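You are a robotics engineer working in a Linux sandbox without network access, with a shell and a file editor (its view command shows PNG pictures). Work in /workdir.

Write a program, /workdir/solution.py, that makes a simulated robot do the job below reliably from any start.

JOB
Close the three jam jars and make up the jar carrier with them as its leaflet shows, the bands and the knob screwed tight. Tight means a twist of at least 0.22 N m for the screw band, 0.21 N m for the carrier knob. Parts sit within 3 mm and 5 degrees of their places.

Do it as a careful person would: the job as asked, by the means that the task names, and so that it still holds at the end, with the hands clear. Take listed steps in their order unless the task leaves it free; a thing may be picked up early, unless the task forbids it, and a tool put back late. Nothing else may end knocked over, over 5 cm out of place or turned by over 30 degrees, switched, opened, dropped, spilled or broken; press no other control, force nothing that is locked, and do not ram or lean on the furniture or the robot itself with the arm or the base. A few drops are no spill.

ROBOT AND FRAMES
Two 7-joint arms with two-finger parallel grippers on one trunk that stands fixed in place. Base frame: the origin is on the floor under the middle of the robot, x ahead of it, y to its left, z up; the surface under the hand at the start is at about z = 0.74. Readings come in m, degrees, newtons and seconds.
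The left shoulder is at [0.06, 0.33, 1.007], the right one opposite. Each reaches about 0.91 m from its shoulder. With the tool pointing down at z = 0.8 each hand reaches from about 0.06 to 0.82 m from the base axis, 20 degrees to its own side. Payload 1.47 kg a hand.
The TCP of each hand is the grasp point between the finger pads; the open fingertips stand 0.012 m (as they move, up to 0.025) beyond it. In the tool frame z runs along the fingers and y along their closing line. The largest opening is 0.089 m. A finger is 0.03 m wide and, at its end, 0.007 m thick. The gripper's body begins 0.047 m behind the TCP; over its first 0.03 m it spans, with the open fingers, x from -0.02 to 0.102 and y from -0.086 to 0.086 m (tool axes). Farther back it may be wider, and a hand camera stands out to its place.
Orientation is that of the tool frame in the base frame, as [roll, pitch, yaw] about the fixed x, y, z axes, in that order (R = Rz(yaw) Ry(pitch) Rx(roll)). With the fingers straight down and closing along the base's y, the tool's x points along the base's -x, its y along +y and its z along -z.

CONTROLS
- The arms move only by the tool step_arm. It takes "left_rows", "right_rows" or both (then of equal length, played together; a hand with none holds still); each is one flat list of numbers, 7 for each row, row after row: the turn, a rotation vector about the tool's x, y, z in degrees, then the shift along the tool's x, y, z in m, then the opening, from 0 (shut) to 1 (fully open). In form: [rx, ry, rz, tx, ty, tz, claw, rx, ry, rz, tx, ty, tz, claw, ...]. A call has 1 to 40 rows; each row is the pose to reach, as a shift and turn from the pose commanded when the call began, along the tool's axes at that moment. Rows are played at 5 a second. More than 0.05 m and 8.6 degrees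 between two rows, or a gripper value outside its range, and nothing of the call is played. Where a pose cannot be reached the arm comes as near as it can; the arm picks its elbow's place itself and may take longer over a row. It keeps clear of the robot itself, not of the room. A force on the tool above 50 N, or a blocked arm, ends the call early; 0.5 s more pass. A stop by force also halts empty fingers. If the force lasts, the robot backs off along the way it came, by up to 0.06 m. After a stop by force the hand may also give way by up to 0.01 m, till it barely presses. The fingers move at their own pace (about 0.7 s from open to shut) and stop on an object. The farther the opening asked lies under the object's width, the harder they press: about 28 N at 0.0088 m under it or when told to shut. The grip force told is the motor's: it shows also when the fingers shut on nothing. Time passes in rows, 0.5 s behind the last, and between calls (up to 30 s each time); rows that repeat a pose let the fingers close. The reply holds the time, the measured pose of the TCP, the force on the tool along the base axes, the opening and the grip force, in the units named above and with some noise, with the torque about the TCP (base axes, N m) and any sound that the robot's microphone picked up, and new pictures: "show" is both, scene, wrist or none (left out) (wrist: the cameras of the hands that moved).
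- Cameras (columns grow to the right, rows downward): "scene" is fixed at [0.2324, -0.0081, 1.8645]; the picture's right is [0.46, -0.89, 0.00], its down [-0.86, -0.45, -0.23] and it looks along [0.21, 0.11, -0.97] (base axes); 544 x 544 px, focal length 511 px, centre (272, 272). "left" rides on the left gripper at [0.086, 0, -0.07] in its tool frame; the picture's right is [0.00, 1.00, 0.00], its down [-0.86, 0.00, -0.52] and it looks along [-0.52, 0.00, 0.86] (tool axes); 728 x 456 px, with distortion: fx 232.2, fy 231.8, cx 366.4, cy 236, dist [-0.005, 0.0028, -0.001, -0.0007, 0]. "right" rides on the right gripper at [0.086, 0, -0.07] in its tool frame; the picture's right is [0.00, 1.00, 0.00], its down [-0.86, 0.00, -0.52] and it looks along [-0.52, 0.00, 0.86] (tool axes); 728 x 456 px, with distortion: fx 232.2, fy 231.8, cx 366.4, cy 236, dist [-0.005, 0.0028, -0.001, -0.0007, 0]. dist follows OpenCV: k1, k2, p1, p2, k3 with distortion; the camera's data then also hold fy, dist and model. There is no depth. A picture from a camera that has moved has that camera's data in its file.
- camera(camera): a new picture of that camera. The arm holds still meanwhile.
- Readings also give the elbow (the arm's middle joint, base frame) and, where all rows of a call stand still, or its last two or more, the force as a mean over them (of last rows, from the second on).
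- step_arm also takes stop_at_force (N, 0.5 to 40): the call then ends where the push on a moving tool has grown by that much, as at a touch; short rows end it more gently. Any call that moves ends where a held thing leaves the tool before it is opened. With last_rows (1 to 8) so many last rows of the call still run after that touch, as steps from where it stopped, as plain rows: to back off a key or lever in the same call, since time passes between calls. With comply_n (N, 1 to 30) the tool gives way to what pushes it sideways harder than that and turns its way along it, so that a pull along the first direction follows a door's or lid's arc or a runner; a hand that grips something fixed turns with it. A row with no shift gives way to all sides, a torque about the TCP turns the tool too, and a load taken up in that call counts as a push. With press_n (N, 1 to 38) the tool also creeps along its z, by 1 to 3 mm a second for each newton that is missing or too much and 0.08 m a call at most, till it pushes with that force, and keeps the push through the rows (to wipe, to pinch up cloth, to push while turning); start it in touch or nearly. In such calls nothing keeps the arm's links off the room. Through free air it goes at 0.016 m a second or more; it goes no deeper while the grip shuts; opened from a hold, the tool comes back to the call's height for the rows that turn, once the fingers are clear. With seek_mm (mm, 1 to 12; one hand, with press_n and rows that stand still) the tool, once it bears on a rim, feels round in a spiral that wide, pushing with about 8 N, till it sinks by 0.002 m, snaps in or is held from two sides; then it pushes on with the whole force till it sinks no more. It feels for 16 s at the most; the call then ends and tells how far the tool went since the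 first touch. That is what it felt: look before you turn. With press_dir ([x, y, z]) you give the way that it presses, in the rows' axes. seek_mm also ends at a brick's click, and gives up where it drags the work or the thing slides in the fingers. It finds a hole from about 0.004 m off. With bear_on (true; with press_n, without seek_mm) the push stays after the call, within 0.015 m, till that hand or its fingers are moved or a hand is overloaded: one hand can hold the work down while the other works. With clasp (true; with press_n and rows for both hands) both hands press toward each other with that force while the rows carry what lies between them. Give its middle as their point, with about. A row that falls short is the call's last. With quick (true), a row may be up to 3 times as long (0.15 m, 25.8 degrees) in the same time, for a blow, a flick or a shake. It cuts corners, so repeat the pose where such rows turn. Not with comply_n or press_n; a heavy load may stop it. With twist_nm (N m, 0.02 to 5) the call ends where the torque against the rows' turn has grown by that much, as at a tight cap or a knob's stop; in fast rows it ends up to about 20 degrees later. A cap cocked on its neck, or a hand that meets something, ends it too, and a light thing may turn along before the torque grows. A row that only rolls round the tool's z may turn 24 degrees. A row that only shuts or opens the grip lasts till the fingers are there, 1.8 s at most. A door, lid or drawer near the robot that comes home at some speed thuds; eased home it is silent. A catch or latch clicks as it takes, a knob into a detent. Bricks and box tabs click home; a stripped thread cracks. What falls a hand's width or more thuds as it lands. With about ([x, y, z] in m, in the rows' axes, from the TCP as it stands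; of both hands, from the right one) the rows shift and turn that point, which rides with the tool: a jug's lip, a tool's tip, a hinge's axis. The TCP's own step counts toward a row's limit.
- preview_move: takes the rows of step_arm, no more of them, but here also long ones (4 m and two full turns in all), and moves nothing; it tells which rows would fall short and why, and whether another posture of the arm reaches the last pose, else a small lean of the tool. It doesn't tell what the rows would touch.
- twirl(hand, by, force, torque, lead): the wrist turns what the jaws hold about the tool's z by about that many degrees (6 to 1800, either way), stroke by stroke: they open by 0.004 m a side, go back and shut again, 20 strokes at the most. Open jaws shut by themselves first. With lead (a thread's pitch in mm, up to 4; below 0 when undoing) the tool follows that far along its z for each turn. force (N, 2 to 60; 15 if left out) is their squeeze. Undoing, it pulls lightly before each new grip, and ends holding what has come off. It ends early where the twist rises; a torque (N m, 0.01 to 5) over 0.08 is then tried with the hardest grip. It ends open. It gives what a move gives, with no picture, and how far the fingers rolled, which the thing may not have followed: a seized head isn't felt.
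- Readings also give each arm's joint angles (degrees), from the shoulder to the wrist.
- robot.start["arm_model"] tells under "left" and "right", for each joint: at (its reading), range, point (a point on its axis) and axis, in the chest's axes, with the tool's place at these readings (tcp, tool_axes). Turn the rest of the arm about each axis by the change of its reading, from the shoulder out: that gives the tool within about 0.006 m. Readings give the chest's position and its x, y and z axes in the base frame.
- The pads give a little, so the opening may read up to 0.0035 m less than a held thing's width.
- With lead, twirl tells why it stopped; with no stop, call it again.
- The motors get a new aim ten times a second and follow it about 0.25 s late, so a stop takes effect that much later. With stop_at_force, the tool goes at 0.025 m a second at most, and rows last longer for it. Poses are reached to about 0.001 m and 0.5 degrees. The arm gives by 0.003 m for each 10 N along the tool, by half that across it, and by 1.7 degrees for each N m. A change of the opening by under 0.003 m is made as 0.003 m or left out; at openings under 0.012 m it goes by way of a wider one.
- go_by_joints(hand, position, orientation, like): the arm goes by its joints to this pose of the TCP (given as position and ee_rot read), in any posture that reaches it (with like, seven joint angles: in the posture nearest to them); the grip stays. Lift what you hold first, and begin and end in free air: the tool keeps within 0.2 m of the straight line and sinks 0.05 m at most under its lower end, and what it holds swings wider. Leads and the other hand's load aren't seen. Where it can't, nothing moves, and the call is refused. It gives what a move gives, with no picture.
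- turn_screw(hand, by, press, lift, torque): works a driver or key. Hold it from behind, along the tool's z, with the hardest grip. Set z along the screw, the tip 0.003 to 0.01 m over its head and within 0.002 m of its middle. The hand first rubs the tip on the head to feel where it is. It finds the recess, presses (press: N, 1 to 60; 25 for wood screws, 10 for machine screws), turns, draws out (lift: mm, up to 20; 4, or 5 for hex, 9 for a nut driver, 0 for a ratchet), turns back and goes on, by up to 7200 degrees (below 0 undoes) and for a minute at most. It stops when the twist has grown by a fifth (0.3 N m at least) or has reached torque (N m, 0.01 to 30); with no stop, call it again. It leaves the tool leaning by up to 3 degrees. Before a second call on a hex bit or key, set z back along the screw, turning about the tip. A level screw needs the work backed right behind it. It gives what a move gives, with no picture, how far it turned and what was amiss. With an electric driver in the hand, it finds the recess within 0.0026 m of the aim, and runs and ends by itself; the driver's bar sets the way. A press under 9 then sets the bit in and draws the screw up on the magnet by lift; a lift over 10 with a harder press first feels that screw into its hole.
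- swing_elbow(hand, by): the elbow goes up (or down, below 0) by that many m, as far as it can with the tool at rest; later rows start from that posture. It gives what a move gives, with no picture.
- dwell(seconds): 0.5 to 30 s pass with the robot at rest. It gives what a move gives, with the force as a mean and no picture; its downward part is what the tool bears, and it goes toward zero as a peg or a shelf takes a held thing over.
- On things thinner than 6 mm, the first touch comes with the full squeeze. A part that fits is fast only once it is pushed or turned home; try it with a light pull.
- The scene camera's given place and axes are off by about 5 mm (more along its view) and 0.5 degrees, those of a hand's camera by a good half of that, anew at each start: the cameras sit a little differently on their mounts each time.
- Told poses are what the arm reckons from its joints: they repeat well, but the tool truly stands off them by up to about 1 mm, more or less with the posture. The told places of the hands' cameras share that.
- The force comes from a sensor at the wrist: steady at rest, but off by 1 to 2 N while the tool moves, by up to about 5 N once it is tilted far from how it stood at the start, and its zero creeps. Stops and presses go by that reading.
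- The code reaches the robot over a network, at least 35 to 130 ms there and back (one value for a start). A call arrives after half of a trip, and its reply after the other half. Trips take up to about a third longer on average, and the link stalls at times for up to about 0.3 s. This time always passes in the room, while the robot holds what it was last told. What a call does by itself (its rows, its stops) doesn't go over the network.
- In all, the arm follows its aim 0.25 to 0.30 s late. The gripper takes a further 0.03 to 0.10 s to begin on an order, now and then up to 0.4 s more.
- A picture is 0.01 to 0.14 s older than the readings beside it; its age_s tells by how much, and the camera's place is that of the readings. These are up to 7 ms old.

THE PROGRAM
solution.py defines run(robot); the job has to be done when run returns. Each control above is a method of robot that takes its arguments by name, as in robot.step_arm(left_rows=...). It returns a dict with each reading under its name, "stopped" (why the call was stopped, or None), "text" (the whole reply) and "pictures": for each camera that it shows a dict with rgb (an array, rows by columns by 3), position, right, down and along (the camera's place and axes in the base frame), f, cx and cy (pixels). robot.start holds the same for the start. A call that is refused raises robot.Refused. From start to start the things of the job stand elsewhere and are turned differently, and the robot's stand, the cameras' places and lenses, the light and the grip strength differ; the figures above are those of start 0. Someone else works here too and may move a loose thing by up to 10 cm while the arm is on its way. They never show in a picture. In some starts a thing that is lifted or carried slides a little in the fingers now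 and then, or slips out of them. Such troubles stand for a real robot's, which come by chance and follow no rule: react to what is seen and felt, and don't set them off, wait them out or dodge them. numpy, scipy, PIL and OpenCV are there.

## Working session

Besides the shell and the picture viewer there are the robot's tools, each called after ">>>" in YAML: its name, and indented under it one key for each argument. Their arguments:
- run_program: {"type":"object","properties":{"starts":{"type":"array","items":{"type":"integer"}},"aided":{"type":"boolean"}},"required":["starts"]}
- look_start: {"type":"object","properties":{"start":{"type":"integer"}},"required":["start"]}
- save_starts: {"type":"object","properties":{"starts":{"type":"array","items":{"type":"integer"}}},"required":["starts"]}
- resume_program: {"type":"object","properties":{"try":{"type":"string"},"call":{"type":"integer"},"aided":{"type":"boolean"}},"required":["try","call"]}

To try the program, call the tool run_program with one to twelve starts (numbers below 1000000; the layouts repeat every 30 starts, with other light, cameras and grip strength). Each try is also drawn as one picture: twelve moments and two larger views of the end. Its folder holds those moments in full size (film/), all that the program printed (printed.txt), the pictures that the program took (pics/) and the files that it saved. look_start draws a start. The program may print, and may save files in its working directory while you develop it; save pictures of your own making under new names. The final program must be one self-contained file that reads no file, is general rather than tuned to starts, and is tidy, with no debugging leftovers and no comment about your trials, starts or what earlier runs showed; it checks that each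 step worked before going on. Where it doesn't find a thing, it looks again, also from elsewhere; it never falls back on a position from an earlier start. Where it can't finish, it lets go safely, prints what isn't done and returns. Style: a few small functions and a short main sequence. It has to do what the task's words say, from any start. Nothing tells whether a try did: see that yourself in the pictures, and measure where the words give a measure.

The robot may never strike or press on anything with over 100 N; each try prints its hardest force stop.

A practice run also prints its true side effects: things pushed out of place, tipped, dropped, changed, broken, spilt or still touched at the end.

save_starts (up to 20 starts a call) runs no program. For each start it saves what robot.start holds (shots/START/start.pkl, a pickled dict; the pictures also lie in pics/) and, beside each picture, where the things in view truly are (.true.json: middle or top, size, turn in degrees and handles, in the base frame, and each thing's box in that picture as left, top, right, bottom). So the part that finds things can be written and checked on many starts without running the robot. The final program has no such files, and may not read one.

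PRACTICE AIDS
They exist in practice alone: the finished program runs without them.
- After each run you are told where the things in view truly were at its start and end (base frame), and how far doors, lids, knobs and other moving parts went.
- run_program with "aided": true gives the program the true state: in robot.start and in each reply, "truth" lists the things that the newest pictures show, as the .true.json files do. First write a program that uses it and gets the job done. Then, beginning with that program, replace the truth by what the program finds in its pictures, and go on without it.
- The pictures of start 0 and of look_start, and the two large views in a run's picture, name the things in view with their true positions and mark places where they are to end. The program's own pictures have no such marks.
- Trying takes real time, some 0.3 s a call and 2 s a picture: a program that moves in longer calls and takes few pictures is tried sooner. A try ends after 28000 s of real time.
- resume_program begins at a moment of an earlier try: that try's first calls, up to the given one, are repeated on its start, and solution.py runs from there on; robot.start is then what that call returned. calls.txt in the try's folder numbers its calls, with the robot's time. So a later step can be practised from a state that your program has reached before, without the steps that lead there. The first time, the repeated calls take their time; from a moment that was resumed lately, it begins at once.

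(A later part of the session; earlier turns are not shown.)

```bash
cd /workdir && cat src/b_hand.py src/d_plan.py
```

```text
def tool_frame(turn, tilt=0.0):
    """Fingers down, the camera on the side `turn`, the fingers swung that way by `tilt`."""
    return turned(UP * turn) @ turned([0, -tilt, 0]) @ np.diag([1.0, -1.0, -1.0])


def level_frame(way):
    """Fingers level and pointing this way, the camera under them."""
    return tool_frame(way + 180, -89.5)


@dataclass
class Hold:
    """How a thing lies in the fingers."""
    part: Thing
    lie: np.ndarray    # its top along the tool's x, y and z, and the tilt of the tool that keeps it upright
    bias: np.ndarray   # what the picture adds to that
    sag: float = 0.0   # how much lower than that it may hang

    def frame(self):
        return tool_frame(0, self.lie[3]).T

    def foot(self):
        """The lowest point under the thing's middle; of a ring, that is level with the fingertips."""
        foot = self.lie[:3] - (KINDS[self.part.kind].height + self.sag) * self.frame()[:, 2]
        return level(foot, max(foot[2], FINGERTIP)) if self.part.kind == 'ring' else foot


class Hand:
    def __init__(self, robot, side):
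        self.robot, self.side = robot, side
        self.sign = 1 if side == 'left' else -1
        self.shoulder = np.array([0.06, 0.33 * self.sign, 1.007])
        self.mount = np.zeros(6)
        self.opening = FULL_OPENING
        self.parked = False
        self.hold = None
        self.read(robot.start)
        self.aim, self.aim_frame = self.position, self.frame

    def read(self, reply):
        self.position = np.array(reply[self.side + '_position'])
        self.frame = Rotation.from_euler('xyz', reply[self.side + '_ee_rot'], degrees=True).as_matrix()
        self.force = np.array(reply[self.side + '_contact_force'])
        self.twist = reply[self.side + '_wrist_torque'][2]
        self.width = reply[self.side + '_width']
        self.joints = reply[self.side + '_joint angles']
        return reply.get('stopped')

    def check_hold(self, stopped):
        if self.hold and (self.width < 0.0015 or 'left the tool' in str(stopped)):
            kind = self.hold.part.kind
            self.let_go(kind)
            raise Trouble(f'the {kind} slipped out of the fingers')

    def look(self):
        return View(self.robot.camera(camera=self.side)['pictures'][self.side], self.mount)

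    def see_hold(self, view, span):
        """The lie of the held thing as the view shows it, and the share of its edges that bear this out."""
        hold, (x, y, z) = self.hold, self.frame.T
        frame, top = self.frame @ hold.frame(), self.position + self.frame @ hold.lie[:3]
        edges = outline(view, hold.part.kind, top - KINDS[hold.part.kind].height * frame[:, 2], frame)
        freedoms = [[*x * span, 0, 0, 0], [*y * 0.0015, 0, 0, 0], [*z * span, 0, 0, 0], [0, 0, 0, *y * span * 1500]]
        change, share = fit_edges(view, edges, top, freedoms, frame[:, 2])
        return hold.lie + [*change[:3] @ self.frame, -change[3:] @ y] - hold.bias, share

    def review_hold(self, view):
        """Takes note if the held thing has slid in the fingers."""
        hold = self.hold
        lie, share = max((self.see_hold(view, span) for span in (0.002, 0.012)), key=lambda seen: seen[1])
        if share < 0.45 or abs(self.width - KINDS[hold.part.kind].width) > 0.003:
            hold.sag = SAG
            raise Trouble(f'the {hold.part.kind} lies askew in the fingers')
        if np.any(abs(lie - hold.lie) > [0.0012, 0.0012, 0.0015, 2]):
            hold.lie = lie

    def play(self, rows, **options):
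        """Plays rows of (turn, shift, opening) and tells why they were stopped, if they were."""
        flat = [float(v) for turn, shift, opening in rows for v in (*turn, *shift, min(opening / FULL_OPENING, 1))]
        stopped = self.read(self.robot.step_arm(**{self.side + '_rows': flat}, **options))
        turn, shift, self.opening = rows[-1]
        self.aim, self.aim_frame = self.aim + self.aim_frame @ shift, self.aim_frame @ turned(turn)
        if stopped or np.linalg.norm(self.aim - self.position) > 0.004 or abs(self.aim_frame - self.frame).max() > 0.04:
            self.aim, self.aim_frame = self.position, self.frame
        self.parked = False
        self.check_hold(stopped)
        return stopped

    def grip(self, opening):
        self.play([(np.zeros(3), np.zeros(3), opening)] * 3)

    def let_go(self, kind):
        self.hold = None
        self.grip(0.017 if kind == 'ring' else KINDS[kind].width + 0.01)

    def wrist_angle(self, position, turn):
        return wrap(turn - azimuth(position - self.shoulder))

    def stretch(self, position, frame):
        """How far the end of the forearm is from the shoulder with the tool at this pose."""
        wrist = position - 0.247 * frame[:, 2] - self.shoulder
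        outward = wrist - (wrist @ frame[:, 2]) * frame[:, 2]
        return np.linalg.norm(wrist - 0.076 * outward / np.linalg.norm(outward))

    def reaches(self, position, frame):
        return 0.2 < self.stretch(position, frame) < ARM_LENGTH

    def leaning(self, position, frame):
        """The frame, leant outward just as far as it takes to reach the position."""
        axis = heading(azimuth(position - self.shoulder) - 90)
        frames = (turned(axis * lean) @ frame for lean in range(45))
        return next((f for f in frames if self.stretch(position, f) < ARM_LENGTH), frame)

    def posture(self, position, frame):
        """A pose as numbers that can be blended: position, lean, and turn on the wrist's own scale."""
        normal = np.cross(-UP, frame[:, 2])
        lean = normal / np.sinc(np.arccos(np.clip(-frame[2, 2], -1, 1)) / np.pi) * 180 / np.pi
        turn = azimuth(turned(-lean) @ frame[:, 0])
        return np.r_[position, lean, azimuth(position - self.shoulder) + self.wrist_angle(position, turn)]

    def follow(self, poses, step=0.04, **options):
        """Passes through poses with the fingers roughly down, never through the wrist's end stop."""
        goals = [self.posture(position, self.leaning(position, frame)) for position, frame in poses]
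        for _ in range(6):
            path, back = [self.posture(self.aim, self.aim_frame)], self.aim_frame.T
            for goal in goals:
                way = goal - path[-1]
                count = int(max(np.linalg.norm(way[:3]) / step, (np.linalg.norm(way[3:6]) + abs(way[6])) / 8)) + 1
                path += list(np.linspace(path[-1], goal, count + 1)[1:])
            path, goals = path[1:39] + 2 * path[-1:] * (len(path) < 40), path[39:]
            stopped = self.play([(rotvec(back @ turned(at[3:6]) @ tool_frame(at[6])), back @ (at[:3] - self.aim),
                                  self.opening) for at in path], **options)
            self.aim = self.aim + 0.3 * (self.position - self.aim)
            self.aim_frame = turned(0.3 * rotvec(self.frame @ self.aim_frame.T)) @ self.aim_frame
            if stopped or not goals:
                return stopped

    def move(self, position, frame=None, **options):
        return self.follow([(position, self.aim_frame if frame is None else frame)], **options)

    def creep(self, position, frame):
        """Moves close to things, where the way should be free but a touch must do no harm."""
        if self.move(position, frame, stop_at_force=10):
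            raise Trouble(f'something is in the way of the {self.side} hand')

    def settle(self, position, frame):
        """Creeps to a pose, and works off what the arm misses it by."""
        for _ in range(3):
            self.creep(position, frame)
            if apart(self.position, position) < 0.0007:
                return

    def slide(self, shift, **options):
        """Shifts the tool from where it is told to be, whichever way it points."""
        count = int(np.linalg.norm(shift) / 0.04) + 1
        shares = np.minimum(np.arange(1, count + 3) / count, 1)
        return self.play([(np.zeros(3), self.aim_frame.T @ shift * s, self.opening) for s in shares], **options)

    def travel(self, position, frame, height):
        """Goes up to a free height, across, and down to the position."""
        if self.position[2] < height - 0.005:
            self.move(level(self.position, height))
        self.move(level(position, max(height, position[2])), frame)
        if position[2] < height - 0.005:
            self.creep(position, frame)

    def swing_to(self, position, frame, joints):
        """Goes by the joints; the search for a way is repeated if it finds none."""
        angles = Rotation.from_matrix(frame).as_euler('xyz', degrees=True)
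        for _ in range(5):
            with suppress(self.robot.Refused):
                self.read(self.robot.go_by_joints(hand=self.side, position=[float(v) for v in position],
                                                  orientation=[float(v) for v in angles], like=joints))
                self.aim, self.aim_frame, self.parked = np.array(position), frame, False
                return
        raise Trouble(f'the {self.side} arm finds no way')

    def park(self):
        if not self.parked:
            if self.position[2] < TABLE + 0.25:
                self.move(level(self.position, TABLE + 0.26))
            self.swing_to([0.28, 0.58 * self.sign, TABLE + 0.31], tool_frame(0), [-49, -20, 0, 125, 0, 75, -49])
            self.parked = True

    def straddle_rib(self, position, frame):
        """Shifts a ring's wall onto a rib, where the fingers sink on both sides and hold it by more than their tips."""
        height = self.position[2] + 0.001
        for aside in (0.008, 0.0055, 0.0105):
            above = level(position - aside * frame[:, 1], height)
            self.grip(0)
            self.settle(above, frame)
            self.grip(0.016)
            self.move(above - 0.006 * UP, frame, stop_at_force=3)
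            if self.position[2] < height - 0.003:
                return

    def stroke(self, angle, step, press, **options):
        """Shuts the fingers, bears down a little and turns clockwise by the angle."""
        down = UP * press
        rolls = np.linspace(0, angle, int(np.ceil(angle / step)) + 1)
        self.grip(0)
        if self.width < 0.02:
            self.grip(0.06)
            raise Trouble('there is nothing to turn between the fingers')
        return self.play([(UP * roll, down, 0) for roll in (*rolls, angle, angle)], **options)

    def wring(self):
        """Turns on in small steps till the twist is ample, and tells the highest twist felt."""
        highest = 0
        for _ in range(15):
            self.play([(UP * 2, np.zeros(3), 0)])
            highest = max(highest, self.twist)
            if highest > 0.4:
                break
        return highest

    def run_on(self, position, turn, length):
        for _ in range(int(np.ceil(800 / length))):
            self.move(position, tool_frame(turn))
            self.stroke(length, 24, 0.004)
            self.let_go('band')

    def tighten(self, kind, position, turn, length, strokes, step):
        for _ in range(strokes):
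            self.move(position, tool_frame(turn))
            twist = self.wring() if self.stroke(length, step, 0.0015, twist_nm=0.15) else 0
            self.let_go(kind)
            if twist > 0.25:
                return
        raise Trouble(f'the {kind} does not get tight')

    def seek(self):
        """Feels round for the way down past a rim; tells how far the tool went."""
        before, down = self.position, [float(v) for v in self.aim_frame.T @ -UP]
        self.play([(np.zeros(3), np.zeros(3), 0)] * 10, press_n=8, seek_mm=4, press_dir=down)
        return self.position - before
def box(xs, ys, zs):
    axes = (np.linspace(a, b, int((b - a) / 0.008) + 2) for a, b in (xs, ys))
    return np.array(list(product(*axes, zs)))


def gripper_points(opening):
    """Points on the underside of the gripper and the wrist, in the tool's frame."""
    half = opening / 2
    tip = np.interp(opening, [0.022, 0.049, 0.07, FULL_OPENING], [0.025, 0.023, 0.018, 0.012])
    finger = np.r_[box((-0.015, 0.015), (half, half + 0.008), [tip]),
                   box((-0.015, 0.015), (half, half + 0.014), [tip - 0.025]),
                   box((-0.015, 0.015), (half, half + 0.028), [-0.022]),
                   box((-0.018, 0.018), (half, half + 0.045), [-0.036]),
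                   box((-0.02, 0.02), (0, half), [-0.047]),
                   box((0.02, 0.102), (0, 0.025), [-0.047]),
                   box((-0.042, 0.042), (0, 0.045), [-0.08, -0.14]),
                   grid([-0.115, -0.06], [0.015, 0.045], [-0.21, -0.245, -0.28])]
    return np.r_[finger, finger * [1, -1, 1]]


def pockets(carrier):
    return [carrier.foot + POCKET_CIRCLE * heading(carrier.yaw + 120 * k) for k in range(3)]


def on_ribs(part):
    return part.kind == 'ring' and part.foot[2] > TABLE + BOARD_TOP / 2


def columns(thing):
    """The upright cylinders (x, y, radius, top) that hold a thing."""
    x, y, z = thing.foot
    if thing.kind == 'carrier':
        return [(x, y, 0.1, z + 0.008), (x, y, 0.008, z + 0.075), (x, y, 0.004, POST_TOP)] + \
               [(*p[:2], 0.034, z + 0.026) for p in pockets(thing)]
    if thing.kind == 'board':
        return [(*(thing.foot + s * heading(thing.yaw))[:2], 0.036, z + 0.014) for s in np.linspace(-0.1, 0.1, 7)]
    return [(x, y, KINDS[thing.kind].radius, z + KINDS[thing.kind].height)]


def room(points, things):
    """How far each point is from the nearest thing, which it has to pass over or beside."""
    leaflets = [t for t in things if t.kind == 'leaflet']
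    x, y, radius, top = np.array([c for t in things if t not in leaflets for c in columns(t)]).T
    beside = np.hypot(points[:, :1] - x, points[:, 1:2] - y) - radius
    free = np.maximum(beside, points[:, 2:] - top).min(axis=1)
    for leaflet in leaflets:
        back, side, up = ((points - leaflet.foot) @ turned(UP * leaflet.yaw)).T
        face = np.maximum(-back, 0.59 * up - 0.81 * back)
        free = np.minimum(free, np.max([face, abs(side) - 0.21, up - 0.265], axis=0))
    return free


def headroom(clouds, things):
    """How far each cloud of points has to be raised to clear the things."""
    rises = np.zeros(len(clouds))
    for step in 0.2 / 2 ** np.arange(1, 7):
        raised = clouds + (rises + step)[:, None, None] * UP
        rises += step * (room(raised.reshape(-1, 3), things).reshape(len(clouds), -1).min(axis=1) < CLEARANCE)
    return rises


def hold_offset(kind, tilt):
    """Where the foot of a part lies in the frame of the tool that has taken it with this tilt."""
    height = KINDS[kind].grip + 0.011 * np.sin(np.radians(tilt))
    return tool_frame(0, tilt).T @ [0, WALL_GRIP * (kind == 'ring'), -height]


def fit_of_turns(hand, kind, foot, tilt, turns, things):
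    """For each turn of the hand at a part: the room that the gripper has, or -1 out of reach."""
    points, rooms = gripper_points(KINDS[kind].opening), []
    for turn in turns:
        frame = tool_frame(turn, tilt)
        position = foot - frame @ hold_offset(kind, tilt)
        can = abs(hand.wrist_angle(position, turn)) < 160 and hand.reaches(position + 0.02 * UP, frame)
        rooms.append(room(position + points @ frame.T, things).min() if can else -1)
    return np.array(rooms)


def best_turn(hand, kind, foot, tilt, things, turns=np.arange(-180, 180, 10)):
    """The turn of the hand that suits a part at this place best, and its cost."""
    rooms = fit_of_turns(hand, kind, foot, tilt, turns, things)
    costs = np.maximum(0.02 - rooms, 0) * 100 + abs(hand.wrist_angle(foot, turns)) / 400
    costs[rooms < 0.002] = np.inf
    return turns[costs.argmin()], costs.min()


def longest_stroke(hand, kind, foot, things, most):
    """The turn at which the longest free clockwise stroke at a part begins, and its length."""
    turns = azimuth(foot - hand.shoulder) + np.arange(155, -156, -5)
    free = fit_of_turns(hand, kind, foot, 0, turns, things) > 0.004
    runs = np.split(np.arange(len(turns)), np.flatnonzero(np.diff(free)) + 1)
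    run = max(runs, key=lambda r: len(r) * free[r[0]])
    length = min(5 * (len(run) - 1), most) * free[run[0]]
    return turns[run].mean() + length / 2, length



def stray_grip(hand, kind, middle, axis, things):
    """The best way to take a part that lies anyhow: position, turn, tilt, and the tilt that then stands it upright.

    A part that is upside down is only turned onto its side."""
    size, grips = KINDS[kind], []
    points = gripper_points(size.opening)
    for turn, tilt, side in product(range(0, 360, 10), (-35, *range(-30, 51, 10)), (1, -1)):
        frame = tool_frame(turn, tilt)
        x, y, z = frame.T
        if kind == 'ring':
            spoke = np.cross(axis, np.cross(side * y + 0.2 * UP, axis))
            spoke /= np.linalg.norm(spoke)
            point = middle + 0.0222 * spoke + 0.0135 * np.sign(tilt) * x
            upright, awry = tilt, (np.hypot(*axis[:2]) - spoke[2]) / 2
        else:
            point = middle + max(size.height / 2 - 0.033, 0) * axis
            upright, awry = wrap(np.degrees(np.arctan2(axis @ x, -axis @ z)) - 90 * (axis[2] < -0.5)), abs(axis @ y)
        if awry > 0.2 or not -30 <= upright < 64 or abs(hand.wrist_angle(point, turn)) > 160:
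            continue
        for depth in np.minimum([0.002, 0.004, 0.007, 0.012, 0.02], 2 * size.height):
            position = point + (depth - points[:, 2].max()) * z
            body = position + points @ frame.T
            free = min(room(body, things).min(), body[:, 2].min() - TABLE, 0.005)
            if free > -0.001 and hand.reaches(position + 0.02 * UP, frame):
                cost = awry + (abs(tilt) + abs(upright)) / 300 - 0.15 * np.log(depth) - 30 * free
                grips.append((cost, position, turn, tilt, upright))
    return min(grips, key=lambda grip: grip[0])[1:] if grips else None
```

```bash
cd /workdir && cat src/e_bench.py src/c_fit.py
```

```text
class Bench:
    """What is known of the things on the table, and the looks that keep it up to date."""

    def __init__(self, robot):
        self.robot = robot
        self.hands = [Hand(robot, 'left'), Hand(robot, 'right')]
        self.views = []
        self.carrier = None
        self.fixtures = []
        self.loose = []
        self.stacks = [[], [], [], []]
        self.misses = []
        self.under_way = None
        self.wanted = {name: kind.count for name, kind in KINDS.items()}

    def things(self, without=()):
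        every = [self.carrier, *self.fixtures, *self.loose, *sum(self.stacks, [])]
        return [t for t in every if t not in without]

    def missing(self, kind):
        return sum(t.kind == kind for t in self.loose) < self.wanted[kind]

    def other(self, hand):
        return self.hands[hand is self.hands[0]]

    def nearest(self, point):
        return sorted(self.hands, key=lambda hand: apart(point, hand.shoulder))

    def seat(self, kind, place):
        return level([*pockets(self.carrier), self.carrier.foot][place], TABLE + KINDS[kind].seat)

    def survey(self):
        """Finds all things, from further viewpoints too as long as one is missing."""
        self.views = []
        for viewpoints in (((0.38, 0.45), (0.64, 0.36), (0.5, 0.06)), ((0.5, 0.3), (0.34, 0.15), (0.68, 0.1))):
            for hand in self.hands:
                self.other(hand).park()
                hand.opening = FULL_OPENING
                for x, y in viewpoints:
                    hand.travel(np.array([x, y * hand.sign, TABLE + 0.34]), tool_frame(0, 20), TABLE + 0.25)
                    self.views.append(hand.look())
            hand.park()
            self.views.append(View(self.robot.camera(camera='scene')['pictures']['scene']))
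            carriers = find(self.views, 'carrier')
            if carriers and self.take_stock(carriers[0]):
                return
        if not carriers:
            raise Trouble('the carrier is nowhere to be seen')

    def take_stock(self, carrier):
        """Notes the things that the survey shows, and tells whether all are there."""
        if self.carrier is None:
            self.carrier = carrier
            self.fixtures = find(self.views, 'leaflet', yaws=range(-21, 22, 3))[:1]
        elif apart(carrier.foot, self.carrier.foot) > 0.008:
            self.shift_carrier(carrier.foot, self.carrier.yaw)
        boards = find(self.views, 'board', yaws=range(0, 180, 4))[:1]
        self.fixtures = [t for t in self.fixtures if t.kind == 'leaflet'] + boards
        found = [t for t in find(self.views, 'ring', BOARD_TOP) if boards and room(t.foot[None], boards) < 0.001]
        found += [t for kind in KINDS if self.wanted[kind] for t in find(self.views, kind)]
        found += [t for t in self.loose if still_shows(self.views, t)]
        self.loose = []
        for part in found:
            others = self.things([self.carrier] if part.kind == 'closed jar' else boards * int(part.foot[2] > TABLE))
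            doubtful = sum(t.kind == part.kind and apart(t.foot, part.foot) < 0.04 for t in self.misses) > 1
            if self.missing(part.kind) and room(part.foot[None], others) > 0.004 and not doubtful:
                self.loose.append(part)
        for part in self.loose:
            if apart(part.foot, self.carrier.foot) < 0.1:
                part.foot = level(part.foot, TABLE + KINDS['jar'].seat)
        return not any(map(self.missing, KINDS))

    def look_round(self, hand, place, heights):
        """Views of a place from four sides, with the hand at these heights over the table."""
        self.other(hand).park()
        hand.opening = FULL_OPENING
        out, views = azimuth(place - hand.shoulder), []
        back = np.clip(apart(place, hand.shoulder) - 0.6, 0, 0.09)
        for turn, height in zip((-135, -45, 45, 135), heights):
            position, frame = level(place - back * heading(out), TABLE + height), tool_frame(out + turn)
            position[2] += headroom(position + gripper_points(FULL_OPENING)[None] @ frame.T, self.things())[0]
            hand.travel(position, frame, TABLE + 0.2)
            views.append(hand.look())
        return views

    def calibrate(self):
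        """Each hand looks at the carrier and the parts round it, to learn how its camera sits."""
        for hand in self.hands:
            views = self.look_round(hand, self.carrier.foot, [0.2, 0.27] * 2)
            hand.mount = calibrate(views, [self.carrier, *(t for t in self.loose if t.kind in ('jar', 'ring', 'band'))])
        self.find_carrier(hand.look())

    def shift_carrier(self, foot, yaw):
        for thing in sum(self.stacks, []):
            thing.foot = foot + turned(UP * (yaw - self.carrier.yaw)) @ (thing.foot - self.carrier.foot)
        self.carrier.foot, self.carrier.yaw = foot, yaw

    def find_carrier(self, view):
        """Measures the carrier's place and turn in a view from well above it."""
        foot = spot(view, 'carrier', self.carrier.foot, 0.13)
        if foot is None:
            raise Trouble('the carrier is no longer where it stood')
        self.shift_carrier(foot, self.carrier.yaw)
        edges = [outline(view, stack[-1].kind, stack[-1].foot) if stack else outline(view, 'pocket', pocket)
                 for stack, pocket in zip(self.stacks, pockets(self.carrier))]
        change, _ = fit_edges(view, np.concatenate(edges), foot, [[0, 0, 0, 0, 0, 60]])
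        self.shift_carrier(foot, self.carrier.yaw + change[5])

    def see_carrier(self, hand, view):
        """Measures the carrier's place, from higher up if need be, and tells how far it has been moved."""
        before = self.carrier.foot
        foot = locate(view, 'carrier', before, 0.01)
        if foot is not None and apart(foot, before) < 0.004:
            self.shift_carrier(foot, self.carrier.yaw)
        else:
            hand.move(level(hand.position, max(hand.position[2], TABLE + 0.25)))
            self.find_carrier(hand.look())
        return apart(self.carrier.foot, before)

    def see_seat(self, view, kind, place):
        """Where the foot of a part has to go: on the jar that stands there, else on the carrier itself."""
        seat = self.seat(kind, place)
        if kind not in ('ring', 'lid', 'band'):
            return seat
        jar = self.stacks[place][0]
        for shape, span in {'ring': [('jar', 0.002), ('jar', 0.007)], 'lid': [('mouth', 0.002)], 'band': []}[kind]:
            foot = locate(view, shape, jar.foot, span, 0.55)
            if foot is not None:
                jar.foot = foot
                break
        return level(jar.foot, seat[2])

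    def bare(self, spots, *radii):
        """The share of bare table round each spot."""
        return np.max([view.share('table', spots[:, None] + disc(0, *radii, count=6)) for view in self.views], axis=0)

    def near_edge(self, points):
        """How far the points reach into the strip along the rim of the table, where a thing could roll off."""
        xs, ys = np.arange(0.15, 1.1, 0.01), np.arange(-0.8, 0.9, 0.01)
        spots = grid(xs, ys, [TABLE])
        green = self.bare(spots, 0.005) > 0.95
        labels = cv2.connectedComponents(np.uint8(green).reshape(len(xs), -1))[1].ravel()
        rims = ConvexHull(spots[labels == np.bincount(labels[green]).argmax(), :2]).equations
        return np.maximum((points[:, :2] @ rims[:, :2].T + rims[:, 2]).max(axis=1) + 0.09, 0)

    def free_spots(self, hands, pitch=0.01):
        """The places on the table that these hands reach, and the room round each; the roomiest come first."""
        spots = grid(np.arange(0.3, 0.75, pitch), np.arange(-0.45, 0.45, pitch), [TABLE])
        spots = spots[[all(0.3 < apart(s, h.shoulder) < 0.67 for h in hands) for s in spots]]
        rooms = np.minimum(room(spots, self.things()), 0.09) - (self.bare(spots, 0.02, 0.045) < 0.95)
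        order = np.argsort(abs(spots[:, 0] - 0.5) / 50 + self.near_edge(spots) - rooms)
        return spots[order], rooms[order]

    def route(self, hand, start, goal):
        """A curve over the table between two points that keeps to bare ground as far as it can."""
        share = np.linspace(0, 1, 31)[:, None]
        bows = grid(*[np.linspace(-0.24, 0.24, 7)] * 2, [0])
        curves = level(start, TABLE) + share * level(goal - start, 0) + 3 * share * (1 - share) * (
            (1 - share) * bows[:, None, None] + share * bows[None, :, None])
        points = curves.reshape(-1, 3)
        far = np.linalg.norm((points - hand.shoulder)[:, :2], axis=1)
        risk = 1 + 3 * (1 - self.bare(points, 0.04)) + 2 * (room(points, self.things()) < 0.05)
        risk += 8 * (np.linalg.norm(points - self.carrier.foot, axis=1) < 0.13) + 500 * self.near_edge(points)
        risk += 50 * ((far < 0.26) | (far > max(0.68, apart(start, hand.shoulder), apart(goal, hand.shoulder))))
        curves, risk = curves.reshape(-1, len(share), 3), risk.reshape(-1, len(share))
        return curves[np.sum(np.linalg.norm(np.diff(curves, axis=1), axis=2) * risk[:, 1:], axis=1).argmin()]

    def station(self, hand, holder):
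        """Where the holder can take a jar from the hand, low over bare table, and the holder's frame for it."""
        body = np.r_[box((0.102, 0.102), (-0.025, 0.025), np.arange(-0.24, -0.03, 0.03))[::3],
                     grid([0.06], np.linspace(-0.08, 0.08, 5), np.arange(-0.45, 0.03, 0.03))]
        spots, rooms = self.free_spots([hand], 0.03)
        poses = [(spot + 0.117 * UP, level_frame(azimuth(spot - holder.shoulder) - holder.sign * swing))
                 for spot in spots[rooms >= min(rooms[0], 0.06)] for swing in (25, 45, 65)]
        poses = [(p, f) for p, f in poses if all(holder.reaches(p - back * f[:, 2], f) for back in (0, 0.13, 0.26))]
        if not poses:
            raise Trouble('there is no place where both hands can work on the jar')
        positions, frames = map(np.array, zip(*poses))
        rises = headroom(positions[:, None] + body @ frames.swapaxes(1, 2), self.things())
        costs = rises + 0.4 * np.linalg.norm(positions - hand.position, axis=1) + 0.02 * abs(frames[:, 0, 2])
        best = np.argmin(costs - 0.15 * self.bare(positions - 0.117 * UP, 0.06, 0.09))
        return positions[best] + rises[best] * UP, frames[best]


# Edges of the parts, as circles: radius, height, and 1 where only the half that faces the camera shows, -1 the other.
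EDGES = {
    'jar': [(0.0152, 0.084, 0), (0.0247, 0.074, 0), (0.019, 0.074, 1)],
    'ring': [(0.0245, 0.004, -1), (0.0246, 0.0007, 1), (0.0198, 0.0036, 1), (0.0197, 0.001, -1)],
    'lid': [(0.0237, 0.012, -1), (0.0242, 0.010, 1), (0.0245, 0, 1)],
    'band': [(0.0287, 0.027, 0), (0.017, 0.027, 0)],
    'closed jar': [(0.0287, 0.093, 0), (0.017, 0.093, 0)],
    'sleeve': [(0.0111, 0.06, 0), (0.0043, 0.0587, 0), (0.0108, 0, 1)],
    'knob': [(0.0121, 0.0303, 0), (0.0154, 0.027, -1), (0.0154, 0.0157, 1)],
    'carrier': [(0.0997, 0.008, 0)],
    'pocket': [(0.0344, 0.027, 0), (0.0306, 0.024, 0)],
    'mouth': [(0.0152, 0.084, 0)],
}


def outline(view, kind, foot, frame=np.eye(3)):
    """Points on the edges of a thing that show in the view, each with the way out from it."""
    points = []
    for radius, height, side in EDGES[kind]:
        outward = disc(0, 1, count=int(24 + 600 * radius)) @ frame.T
        circle = foot + radius * outward + height * frame[:, 2]
        facing = np.sum(outward * (view.eye - circle), axis=1)
        points.append(np.stack([circle, outward], axis=1)[side * facing >= 0])
    return np.concatenate(points)


def across(view, edges, axis):
    """The direction in the picture that crosses each edge."""
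    along = view.pixels(edges[:, 0] + 0.001 * np.cross(axis, edges[:, 1])) - view.pixels(edges[:, 0])
    return along[:, ::-1] * [1, -1] / np.linalg.norm(along, axis=1, keepdims=True)


def contrast(view, pixels, normals):
    step = view.sample(view.smooth, pixels + 0.7 * normals) - view.sample(view.smooth, pixels - 0.7 * normals)
    tint = step - step.mean(axis=-1, keepdims=True)
    inside = ((pixels > 4) & (pixels < np.array(view.smooth.shape[1::-1]) - 5)).all(axis=-1)
    return np.linalg.norm(step + 2 * tint, axis=-1) * inside


def trace(view, pixels, normals):
    """The nearest sharp edge across each pixel, and whether there is one."""
    steps = np.linspace(-2.5, 2.5, 51)
    profile = contrast(view, pixels[:, None] + steps[:, None] * normals[:, None], normals[:, None])
    peak = (profile * np.exp(-steps ** 2 / 18)).argmax(axis=1)
    near = abs(steps - steps[peak][:, None]) < 1
    weight = np.maximum(profile - 0.8 * profile[np.arange(len(peak)), peak][:, None], 0) * near + 1e-9
    offset = weight @ steps / weight.sum(axis=1)
    return pixels + offset[:, None] * normals, (profile.max(axis=1) > 0.05) & (abs(offset) < 2)


def displaced(points, pivot, changes):
    """The points after each of the changes, given as a shift and a turn about the pivot."""
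    return (points - pivot) @ turned(changes[..., 3:]).swapaxes(-1, -2) + pivot + changes[..., None, :3]


def fit_edges(view, edges, pivot, freedoms, axis=UP):
    """Lays edges onto the picture. A freedom is the largest change of one kind that may be needed.

    Tells the change, and the share of the edges that the picture bears out."""
    freedoms, points, normals = np.array(freedoms), edges[:, 0], across(view, edges, axis)
    swept = np.linalg.norm(view.pixels(displaced(points, pivot, 0.01 * freedoms)) - view.pixels(points), axis=-1)
    tried = grid(*(np.linspace(-1, 1, 2 * int(s * 100 / 1.5) + 3) for s in swept.mean(axis=1)))
    strength = contrast(view, view.pixels(displaced(points[::2], pivot, tried @ freedoms)), normals[::2])
    amounts = tried[(strength / (strength + 0.15)).mean(axis=1).argmax()]

    def misses(amounts):
        return np.sum((view.pixels(displaced(points, pivot, amounts @ freedoms)) - found) * normals, axis=1) * sharp

    for _ in range(3):
        found, sharp = trace(view, view.pixels(displaced(points, pivot, amounts @ freedoms)), normals)
        amounts = least_squares(misses, amounts, loss='cauchy', f_scale=0.5).x
    return amounts @ freedoms, np.mean(sharp & (abs(misses(amounts)) < 0.7))


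def sideways(span):
    return [[span, 0, 0, 0, 0, 0], [0, span, 0, 0, 0, 0]]


def calibrate(views, things):
    """The error in a hand camera's mount, from how the things shift between its views."""
    mount, shifts = np.zeros(6), np.zeros((len(things), 3))
    for span in (0.012, 0.003):
        sightings = []
        for view, (k, thing) in product(views, enumerate(things)):
            view.remount(mount)
            foot = thing.foot + shifts[k]
            if view.likeness(thing.kind, foot + grid(*[np.linspace(-span, span, 7)] * 2, [0])).max() > 0.7:
                edges = outline(view, thing.kind, foot)
                change, share = fit_edges(view, edges, foot, sideways(span))
                normals = across(view, edges, UP)
                found, sharp = trace(view, view.pixels(edges[:, 0] + change[:3]), normals)
                if share > 0.5:
                    sightings.append((view, k, edges[sharp, 0] - shifts[k], found[sharp], normals[sharp]))

        def misses(unknown):
            for view in views:
                view.remount(unknown[:6] * [0.001, 0.001, 0.001, 0.1, 0.1, 0.1])
            moved = np.c_[unknown[6:].reshape(-1, 2) / 1000, np.zeros(len(things))]
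            return np.concatenate([unknown / 10, *(np.sum((view.pixels(points + moved[k]) - found) * normals, axis=1)
                                                   for view, k, points, found, normals in sightings)])

        unknown = least_squares(misses, np.zeros(6 + 2 * len(things)), loss='soft_l1', f_scale=0.5).x
        mount = unknown[:6] * [0.001, 0.001, 0.001, 0.1, 0.1, 0.1]
        shifts[:, :2] = unknown[6:].reshape(-1, 2) / 1000
    return mount


def locate(view, kind, foot, span, least=0.33):
    """Where a standing thing is, judged by its edges, or None if too few of them show near that place."""
    change, share = fit_edges(view, outline(view, kind, foot), foot, sideways(span))
    clear = share > least * (0.6 if kind == 'lid' else 1)
    return foot + change[:3] if clear and abs(change).max() < 1.3 * span else None


def seated(view, kind, foot):
    """Where a part is that should be on its seat at this place, or None if it is not."""
    colours, points, _ = MARKS[kind][0]
    fits = [fit_edges(view, outline(view, kind, foot), foot, sideways(span)) for span in (0.002, 0.005)]
    change, share = max(fits, key=lambda fit: fit[1] - 30 * np.linalg.norm(fit[0]))
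    shift = change[:3] * (share > 0.42)
    coloured = view.share(colours, foot + shift + points)
    there = {'lid': coloured > 0.6, 'band': coloured > 0.85}.get(kind, coloured > 0.45 and share > 0.49)
    return foot + shift if there and np.linalg.norm(shift) < 0.007 else None


def spot(view, kind, foot, span):
    """Like locate, for a thing that stands free and is first picked out by its colours."""
    feet = foot + grid(*[np.linspace(-span, span, 41)] * 2, [0])
    scores = view.likeness(kind, feet)
    if scores.max() < 0.4:
        return locate(view, kind, foot, 0.012, 0.6)
    near = (scores > 0.9 * scores.max()) & (np.linalg.norm(feet - feet[scores.argmax()], axis=1) < 0.015)
    return locate(view, kind, feet[near].mean(axis=0), 0.01)
```

```bash
cd /workdir && cat src/c_see.py src/c_stray.py src/z_dev.py; ls dev; cat dev/rep.py dev/v7.py dev/tr.py
```

```text
# Bounds on redness, blueness and lightness: logarithms, measured from the table's own green.
COLOURS = {
    'table': ((-0.08, -0.09, -0.9), (0.09, 0.07, 0.4)),
    'jam': ((0.47, -9, -0.6), (9, -0.2, 9)),
    'glass': ((0.1, -0.2, -0.25), (0.45, 0.3, 9)),
    'red': ((0.6, -0.25, -9), (9, 0.2, 9)),
    'pale': ((-0.05, 0.07, 0.06), (0.13, 0.3, 9)),
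    'glare': ((-0.05, -0.1, 0.33), (0.3, 0.35, 9)),
    'gold': ((0.2, -9, -0.7), (0.52, -0.38, 9)),
    'brass': ((0.15, -9, -9), (0.5, -0.45, 9)),
    'shine': ((0.1, -9, 0.15), (0.5, -0.1, 9)),
    'shade': ((-9, -9, -9), (9, 9, -0.6)),
    'brown': ((0.36, -0.45, -1.3), (0.58, -0.08, 0.1)),
    'black': ((0.08, 0.06, -9), (0.32, 0.4, -0.12)),
    'steel': ((0.12, 0.05, -0.9), (0.3, 0.35, 9)),
    'wood': ((0.28, -0.2, -1.2), (0.6, 0.08, 0.4)),
    'paper': ((0.12, 0.05, 0.1), (0.3, 0.3, 9)),
}


def disc(height, *radii, count=12):
    return np.array([r * heading(360 * (k + 0.5 * i) / count) + height * UP
                     for i, r in enumerate(radii) for k in range(count)])


def grid(*axes):
    return np.stack(np.meshgrid(*axes, indexing='ij'), axis=-1).reshape(-1, len(axes))


def on_leaflet(ups, sides):
    return np.array([[0.73 * up, side, up] for up in ups for side in sides])


# Marks that tell a thing: colours, the points where they show, and the share of them that is ample.
MARKS = {
    'jar': [('glass', disc(0.077, 0.018, 0.022), 0.8),
            ('jam', np.r_[disc(0.075, 0.007, count=6), disc(0.025, 0.012, count=6)], 0.35),
            ('jam glass wood', np.r_[disc(0.012, 0.019), disc(0.075, 0.023)], 1),
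            ('table', np.r_[disc(0.01, 0.037), disc(0.075, 0.034)], 0.6)],
    'ring': [('red', disc(0.003, 0.0215, 0.023), 1),
             ('wood table steel', disc(0.003, 0.012, 0.032), 0.8)],
    'lid': [('pale glare', disc(0.012, 0.008, 0.02), 1),
            ('table', disc(0.01, 0.032, 0.038), 0.8)],
    'band': [('gold shine glare', disc(0.027, 0.021, 0.025), 1),
             ('shade', disc(0.027, 0.004, 0.011, count=6), 0.8),
             ('table', disc(0.02, 0.04, 0.046), 0.5)],
    'closed jar': [('gold shine glare', disc(0.093, 0.021, 0.025), 0.9),
                   ('pale glare', disc(0.09, 0.004, 0.011, count=6), 0.9),
                   ('jam brass', np.r_[disc(0.02, 0.02), disc(0.07, 0.026)], 0.6)],
    'sleeve': [('brown', np.r_[disc(0.058, 0.007, count=6), disc(0.03, 0.005, count=6), disc(0.006, 0.005, count=6)], 1),
               ('table', disc(0.06, 0.018, 0.023), 0.7),
               ('table', disc(0.005, 0.02, 0.025), 0.7)],
    'knob': [('black', disc(0.027, 0.005, 0.012, count=6), 1),
             ('table', disc(0.025, 0.024, 0.03), 0.85)],
    'carrier': [('steel jam glass gold pale red', disc(0.008, 0.05, 0.094, count=18), 0.9),
                ('table', disc(0.008, 0.108, 0.116, count=18), 0.85)],
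    'board': [('wood red', disc(0.01, 0.008, 0.024), 1),
              ('wood red', grid(np.linspace(-0.117, 0.117, 9), [-0.022, 0, 0.022], [0.01]), 1),
              ('table', np.r_[grid(np.linspace(-0.11, 0.11, 6), [-0.042, 0.042], [0.005]),
                              grid([-0.137, 0.137], [-0.02, 0, 0.02], [0.005])], 0.95)],
    'leaflet': [('paper', on_leaflet([0.012, 0.03], np.linspace(-0.2, 0.2, 11)), 1),
                ('table', np.r_[grid([-0.012], np.linspace(-0.2, 0.2, 11), [0]),
                                on_leaflet([0.005, 0.015], [-0.225, 0.225])], 1)],
}


class View:
    """A picture with the place that it was taken from, put right by what is known of the camera's mount."""

    def __init__(self, picture, mount=np.zeros(6)):
        self.focal = np.array([picture['f'], picture.get('fy', picture['f'])])
        self.centre = np.array([picture['cx'], picture['cy']]) - 0.5
        self.told = np.array(picture['position']), np.array([picture[k] for k in ('right', 'down', 'along')]).T
        self.remount(mount)
        matrix = np.c_[np.r_[np.diag(self.focal), [[0, 0]]], [*self.centre, 1]]
        rgb = cv2.undistort(np.float32(picture['rgb']), matrix, np.array(picture.get('dist', [0.0] * 5)))
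        red, green, blue = cv2.split(np.log(rgb + 4))
        tint = np.dstack([red - green, blue - green, green])
        greens = tint[(red + blue - 2 * green < -0.25) & (red - green < -0.03) & (green > 3.8)]
        self.tint = tint - np.median(greens if len(greens) else tint.reshape(-1, 3), axis=0)
        self.smooth = cv2.GaussianBlur(np.log(rgb + 20), (0, 0), 0.7)

    def remount(self, mount):
        self.eye = self.told[0] + self.told[1] @ mount[:3]
        self.axes = self.told[1] @ turned(mount[3:])

    def pixels(self, points):
        seen = (points - self.eye) @ self.axes
        return seen[..., :2] / np.maximum(seen[..., 2:], 0.001) * self.focal + self.centre

    @staticmethod
    def sample(image, pixels):
        """The image at these pixels, or zero outside it."""
        flat = np.float32(pixels).reshape(-1, 2)
        table = np.resize(flat, (len(flat) // 1024 + 1, 1024, 2))
        values = cv2.remap(image, table, None, cv2.INTER_LINEAR).reshape(-1, *image.shape[2:])
        return values[:len(flat)].reshape(*pixels.shape[:-1], *image.shape[2:])

    def mask(self, colours):
        return np.max([cv2.inRange(self.tint, *COLOURS[c]) for c in colours.split()], axis=0)

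    def share(self, colours, points):
        """The share of the points (last axis but one) that show one of the colours."""
        return self.sample(self.mask(colours), self.pixels(points)).mean(axis=-1) / 255

    def likeness(self, kind, feet, yaw=0):
        """How much a thing of this kind seems to stand at each of the places, from 0 to 1."""
        score = np.ones(len(feet))
        for colours, points, ample in MARKS[kind]:
            alive = score > 0.15
            if alive.any():
                share = self.share(colours, feet[alive, None] + points @ turned(UP * yaw).T)
                score[alive] *= np.minimum(share / ample, 0.9 + 0.1 * share)
        return score * (score > 0.15)


def find(views, kind, height=0.0, yaws=(0,)):
    """The things of a kind that two or more views agree on, the surest first."""
    xs, ys = np.arange(0.22, 0.95, 0.004), np.arange(-0.65, 0.75, 0.004)
    feet = grid(xs, ys, [TABLE + height])
    colours, points, _ = MARKS[kind][0]
    hopeful = np.max([view.share(colours, feet[:, None] + points[::4]) for view in views], axis=0) > 0.3
    scores, maps = [], np.zeros((len(views), len(xs), len(ys)))
    for yaw in yaws:
        maps.reshape(len(views), -1)[:, hopeful] = [view.likeness(kind, feet[hopeful], yaw) for view in views]
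        agreed = np.sort([cv2.dilate(m, np.ones((5, 5))) for m in maps], axis=0)[-2:].mean(axis=0)
        scores.append((agreed + 0.05 * cv2.blur(np.sum(maps ** 2, axis=0), (3, 3))).ravel())
    best, things = np.max(scores, axis=0), []
    while best.max() > 0.75:
        k = best.argmax()
        things.append(Thing(kind, feet[k], yaws[np.argmax([score[k] for score in scores])]))
        best[np.linalg.norm(feet - feet[k], axis=1) < 0.04] = 0
    return things


def still_shows(views, thing):
    colours, points, _ = MARKS[thing.kind][0]
    return sum(view.share(colours, thing.foot + points) > 0.7 for view in views) > 1
# The body of each part, whichever way it lies: colours, and points just inside it where they show.
BODIES = {
    'jar': [('jam', np.r_[disc(0.008, 0.023), disc(0.048, 0.023)]), ('glass', disc(0.08, 0.016))],
    'closed jar': [('jam', np.r_[disc(0.008, 0.023), disc(0.048, 0.023)]), ('brass', disc(0.089, 0.026))],
    'ring': [('red', disc(0.002, 0.0222, 0.0222))],
    'lid': [('pale', np.r_[disc(0.002, 0.022), disc(0.01, 0.022, 0.008)])],
    'band': [('brass', np.r_[disc(0.002, 0.027), disc(0.026, 0.027, 0.02)])],
    'sleeve': [('brown', np.r_[disc(0.002, 0.009), disc(0.03, 0.009), disc(0.058, 0.009)])],
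    'knob': [('black', np.r_[disc(0.002, 0.006), disc(0.018, 0.014), disc(0.027, 0.013)])],
}


def unexplained(view, kind, things):
    """The pixels of a part's colour that none of the known parts of that colour accounts for."""
    colours = BODIES[kind][0][0]
    mask = view.mask(colours)
    for thing in things:
        if thing.kind in (kind.split()[-1], 'closed jar'):
            size = KINDS[thing.kind]
            hull = view.pixels(thing.foot + np.r_[disc(0, size.radius + 0.006), disc(size.height, size.radius + 0.006)])
            if abs(hull).max() < 1500:
                cv2.fillConvexPoly(mask, cv2.convexHull(np.int32(hull)), 0)
    return mask


def stray_places(views, kind, things, places):
    """Those of the places where the views show a patch of a part's colour and size, the surest first."""
    radius = KINDS[kind].radius
    inside, around = disc(0, 0.5 * radius, 0.9 * radius, count=8), disc(0, 0.06, count=8)
    votes = np.zeros(len(places))
    for view in views:
        mask = cv2.blur(unexplained(view, kind, things), (3, 3)) / 255
        within, without = (view.sample(mask, view.pixels(places[:, None] + p)).mean(axis=1) for p in (inside, around))
        votes += np.sqrt(np.maximum(within - 2 * without, 0))
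    for _ in range(3):
        best = places[votes.argmax()]
        if votes.max() > 1:
            yield best
        votes[np.linalg.norm((places - best)[:, :2], axis=1) < 0.06] = 0


def fit_stray(views, kind, things, near):
    """The middle and the axis of a part that lies anyhow near this place, and how badly they fit the views."""
    marks = [(points - KINDS[kind].height / 2 * UP, view, view.mask(colours) if k else unexplained(view, kind, things))
             for (k, (colours, points)), view in product(enumerate(BODIES[kind]), views)]
    nearness = [3 / (3 + cv2.distanceTransform(255 - mask, cv2.DIST_L2, 5)) for _, _, mask in marks]

    def misfit(poses):
        frames = Rotation.from_euler('yz', poses[3:].T, degrees=True).as_matrix()
        return 1 - np.concatenate([view.sample(image, view.pixels(poses[:3].T[:, None] + points @ frames.swapaxes(1, 2)))
                                   for image, (points, view, _) in zip(nearness, marks)], axis=1).mean(axis=1)

    bounds = [*((v - 0.04, v + 0.04) for v in near[:2]), (TABLE, TABLE + 0.13), (-180, 180), (-180, 180)]
    fit = differential_evolution(misfit, bounds, popsize=60, maxiter=200, tol=0.001, polish=False,
                                 vectorized=True, updating='deferred')
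    axis = Rotation.from_euler('yz', fit.x[3:], degrees=True).apply(UP)
    return fit.x[:3], -axis if axis[2] < 0 and kind in ('ring', 'lid', 'sleeve') else axis, fit.fun




# ---------------- development only ----------------
import pickle,builtins,inspect,traceback
NAMES={'glass-top jar':'jar','sealing ring':'ring','glass disc lid':'lid','screw band':'band','wooden sleeve':'sleeve','carrier knob':'knob','jar carrier':'carrier','ribbed drying board':'board','jar carrier leaflet':'leaflet'}
DATA=[];LAST={'T':[]}
LOG=open('log.txt','w',buffering=1)
np.set_printoptions(precision=4,suppress=True,linewidth=200)
def log(*a): builtins.print(*a,file=LOG)
def print(*a): builtins.print(*a);log('   PRINT',*a)
def stack(n=3):
    f=inspect.currentframe().f_back.f_back;o=[]
    while f and len(o)<n:
        if f.f_code.co_name not in('play','follow','w','run','look','<genexpr>'):o.append(f.f_code.co_name)
        f=f.f_back
    return '<'.join(o)
_read=Hand.read
def read(self,r):
    s=_read(self,r)
    ex=' | '.join(l for l in r['text'].split('\n') if not l.startswith(('left_','right_','chest','time_s','stops so far')) and 'joints allow' not in l and not l.startswith('truth'))[:220] if r['time_s']>0 else ''
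    q=r[self.side+'_joint angles']
    log(f"{r['time_s']:.1f}",self.side[0],stack(),self.position.round(4).tolist(),r[self.side+'_ee_rot'],'F',self.force.tolist(),'T',self.twist,'w',self.width,'q',round(q[2]),round(q[6]),ex,*['STOP='+str(s)[-40:]]*bool(s))
    return s
Hand.read=read
class Spy:
    def __init__(s,r): s.r=r;s.job=None
    def __getattr__(s,k): return getattr(s.r,k)
    def camera(s,camera):
        r=s.r.camera(camera=camera);pic=dict(r['pictures'][camera])
        T=[dict(kind=NAMES[t['name']],foot=np.array([*t['centre'][:2],t['foot_top_z'][0]]),centre=np.array(t['centre']),yaw=t['yaw'],tilt=t['tilt']) for t in r.get('truth',[]) if t['name'] in NAMES]
        pic['rgb']=cv2.imencode('.png',np.ascontiguousarray(pic['rgb']))[1]
        d=dict(pic=pic,truth=T,tag=stack(2),cam=camera);LAST['T']=T
        for h in LAST['job'].hands:
            if h.side==camera: d.update(position=h.position,frame=h.frame,width=h.width,mount=h.mount,hold=h.hold and dict(kind=h.hold.part.kind,lie=h.hold.lie,bias=h.hold.bias))
        pickle.dump(d,open('d%03d.pkl'%len(DATA),'wb'));log('   PIC',len(DATA),d['tag']);DATA.append(0)
        return r
def nearest(kind,p):
    if kind=='closed jar':
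        t=nearest('band',p+0.066*UP);return t and dict(t,foot=t['foot']-0.066*UP,centre=t['centre']-0.033*UP)
    c=[t for t in LAST['T'] if t['kind']==kind]
    return min(c,key=lambda t:np.linalg.norm(t['foot']-p)) if c else None
def wrap_(owner,name,after):
    f=owner[name] if isinstance(owner,dict) else getattr(owner,name)
    def w(*a,**k):
        r=f(*a,**k)
        try: after(r,*a,**k)
        except Exception: log('DEVERR',traceback.format_exc())
        return r
    owner.__setitem__(name,w) if isinstance(owner,dict) else setattr(owner,name,w)
def a_fit(r,*a,**k): LAST['share']=r[1]
wrap_(globals(),'fit_edges',a_fit)
def a_loc(r,view,kind,foot,span,least=0):
    t=nearest({'mouth':'jar'}.get(kind,kind),foot)
    log('   LOC',kind,stack(3),r,'share %.2f'%LAST['share'],'moved',None if r is None else ((r-foot)[:2]*1000).round(1),'ERR',None if t is None or r is None else ((r-t['foot'])*1000).round(1),t and t['tilt'])
wrap_(globals(),'locate',a_loc)
wrap_(globals(),'seated',lambda r,v,k,f:a_loc(r,v,k,f,0))
def a_hold(r,hand,view,span):
    h=hand.hold;top=hand.position+hand.frame@h.lie[:3];t=nearest(h.part.kind,top);tr=None
    if t: tr=((hand.frame.T@(t['centre']-hand.position)+h.frame()[:,2]*KINDS[h.part.kind].height/2-h.lie[:3])*1000).round(1),t['tilt']
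    log('   HOLD',h.part.kind,stack(2),span,((r[0]-h.lie)*[1000,1000,1000,1]).round(1),'share %.2f'%r[1],'TRUE',tr)
wrap_(Hand,'see_hold',a_hold)
wrap_(Job,'lower',lambda r,s,hand,*a:log('   SHORT',hand.hold.part.kind,round(r*1000,1)))
wrap_(Hand,'seek',lambda r,s:log('   SEEK',(r*1000).round(1)))
wrap_(Hand,'wring',lambda r,s:log('   TWIST',r))
wrap_(Job,'plan',lambda r,s,kind,goal,*a:log('   PLAN',kind,goal,r and (r.hand.side,r.part.foot,r.tilt,r.turn)))
wrap_(Job,'see_height',lambda r,s,hand,part,tr:log('   HEIGHT',part.kind,r,'share %.2f'%LAST['share'],(nearest(part.kind,r) or {}).get('foot')))
wrap_(Bench,'station',lambda r,s,h,k:log('   STATION',k.side,r[0],round(azimuth(r[1][:,2]))))
def a_car(r,s,*a):
    t=nearest('carrier',s.carrier.foot);log('   CARRIER',s.carrier.foot,round(s.carrier.yaw,1),'share %.2f'%LAST['share'],t and round((s.carrier.yaw-t['yaw']-30+60)%120-60,1))
wrap_(Bench,'see_carrier',a_car);wrap_(Bench,'find_carrier',a_car)
wrap_(Bench,'take_stock',lambda r,s,c:log('   STOCK',r,[(t.kind,t.foot.round(3).tolist(),t.yaw) for t in [s.carrier,*s.fixtures,*s.loose]]))
wrap_(globals(),'calibrate',lambda r,*a:log('   MOUNT',(r*[1000,1000,1000,1,1,1]).round(2)))
def a_stray(r,views,kind,things,near):
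    t=nearest(kind,near);log('   STRAY',kind,'near',near,'fit',r[0],r[1].round(2),'tilt %.0f misfit %.2f'%(np.degrees(np.arccos(r[1][2])),r[2]),'TRUE',t and (((r[0]-t['centre'])*1000).round(1),t['tilt']))
wrap_(globals(),'fit_stray',a_stray)
wrap_(globals(),'stray_grip',lambda r,h,*a:log('   GRIP',h.side,r))
wrap_(Bench,'__init__',lambda r,s,robot:LAST.update(job=s))
_run=run
def run(robot):
    try: _run(Spy(robot))
    except Exception:
        log(traceback.format_exc());raise
b1.py
c1.py
data.py
e1.py
e2.py
e3.py
e4.py
ed.py
geo.py
h1.py
h2.py
h3.py
ik.py
k1.py
k2.py
kin.py
lib.py
lib0.py
m1.py
m2.py
mont.py
mounts.pkl
mv.py
o1.py
p1.py
p2.py
p3.py
p4.py
p5.py
p6.py
q.py
r1.py
r2.py
reach.py
rep.py
rg.sh
rh.py
rings.py
s1.py
s2.py
s3.py
s4.py
s5.py
shots.py
slides.py
st1.py
tr.py
truth.py
v1.py
v2.py
v3.py
v4.py
v5.py
v6.py
v7.py
v8.py
v9.py
y1.py
import sys,re,glob,numpy as np
for r in sorted(sum((glob.glob('/workdir/runs/'+a) for a in sys.argv[1:]),[])):
    L=open(r+'/log.txt').read().split('\n');print('==',r[14:],len(L));tw=[];errs=[];sh=[];t='0'
    for i,l in enumerate(L):
        if l[:1].isdigit():t=l.split()[0]
        show=False
        if l.startswith('   LOC'):
            m=re.search(r'ERR \[ *(\S+) +(\S+)',l)
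            if m: errs.append(np.hypot(float(m[1]),float(m[2])));show=errs[-1]>2
            show|=' None share' in l
        elif l.startswith('   HOLD'):
            m=re.search(r'(0\.0\d+) \[([^\]]*)\] share (\S+)',l);v=np.array(m[2].split(),float)
            tr=re.search(r'TRUE \(array\(\[([^\]]*)\]\), (\d+)',l)
            big=tr and (abs(np.array(tr[1].split(','),float))[:2].max()>2 or int(tr[2])>2 or abs(float(tr[1].split(',')[2]))>(3.5 if 'closed' in l else 1.5))
            show=big or float(m[3])<0.4 and m[1]!='0.012' or (m[1]=='0.002' and 'grasp' not in l and (abs(v)>[1.5,1.5,3.5 if 'closed' in l else 2,2.5]).any()) or 'grasp' in l and (abs(v)>[2,2,2,3]).any()
        elif l.startswith('   SHORT'): show=abs(float(l.split()[-1]))>2.4
        elif l.startswith('   TWIST'): tw.append(float(l.split()[-1]))
        elif l.startswith(('   PRINT','   SEEK','   HEIGHT','   STRAY','   GRIP','DEVERR','Traceback')): show=True
        elif 'left the tool' in l or 'heard' in l or 'blocked' in l or 'above 50' in l: print('  ',l[:70],'...',l[l.find(' w '):][:150])
        if show: print('  ',t,re.sub(r' +',' ',l.replace('array',''))[:170])
    print('   twists',tw,'loc err p50/p95',np.percentile(errs or [0],[50,95]).round(1))
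from lib import *
ims=[]
for a in sys.argv[2:]:
    r,n=a.split(':');r=glob.glob('/workdir/runs/'+r.replace('_','_start'))[0]
    for k in n.split(','):
        d=load(f'{r}/d{int(k):03d}.pkl');ims.append(label(d['pic']['rgb'],f"{r[14:]} {k} {d['tag']}"))
sheet(ims,min(len(ims),3 if len(ims)>4 else 2),'/workdir/t.png',float(sys.argv[1]))
from lib import *
# when did things move, by the truth beside each picture
r=glob.glob('/workdir/runs/'+sys.argv[1].replace('_','_start'))[0];last=[]
for f in sorted(glob.glob(r+'/d*.pkl')):
    d=pickle.load(open(f,'rb'))
    for t in d['truth']:
        if t['kind'] in sys.argv[2:] and not any(np.linalg.norm(t['centre']-p)<0.003 for p in last):
            last.append(t['centre']);print(f[-7:-4],d['tag'],t['kind'],t['centre'],t['tilt'],t['yaw'])
```

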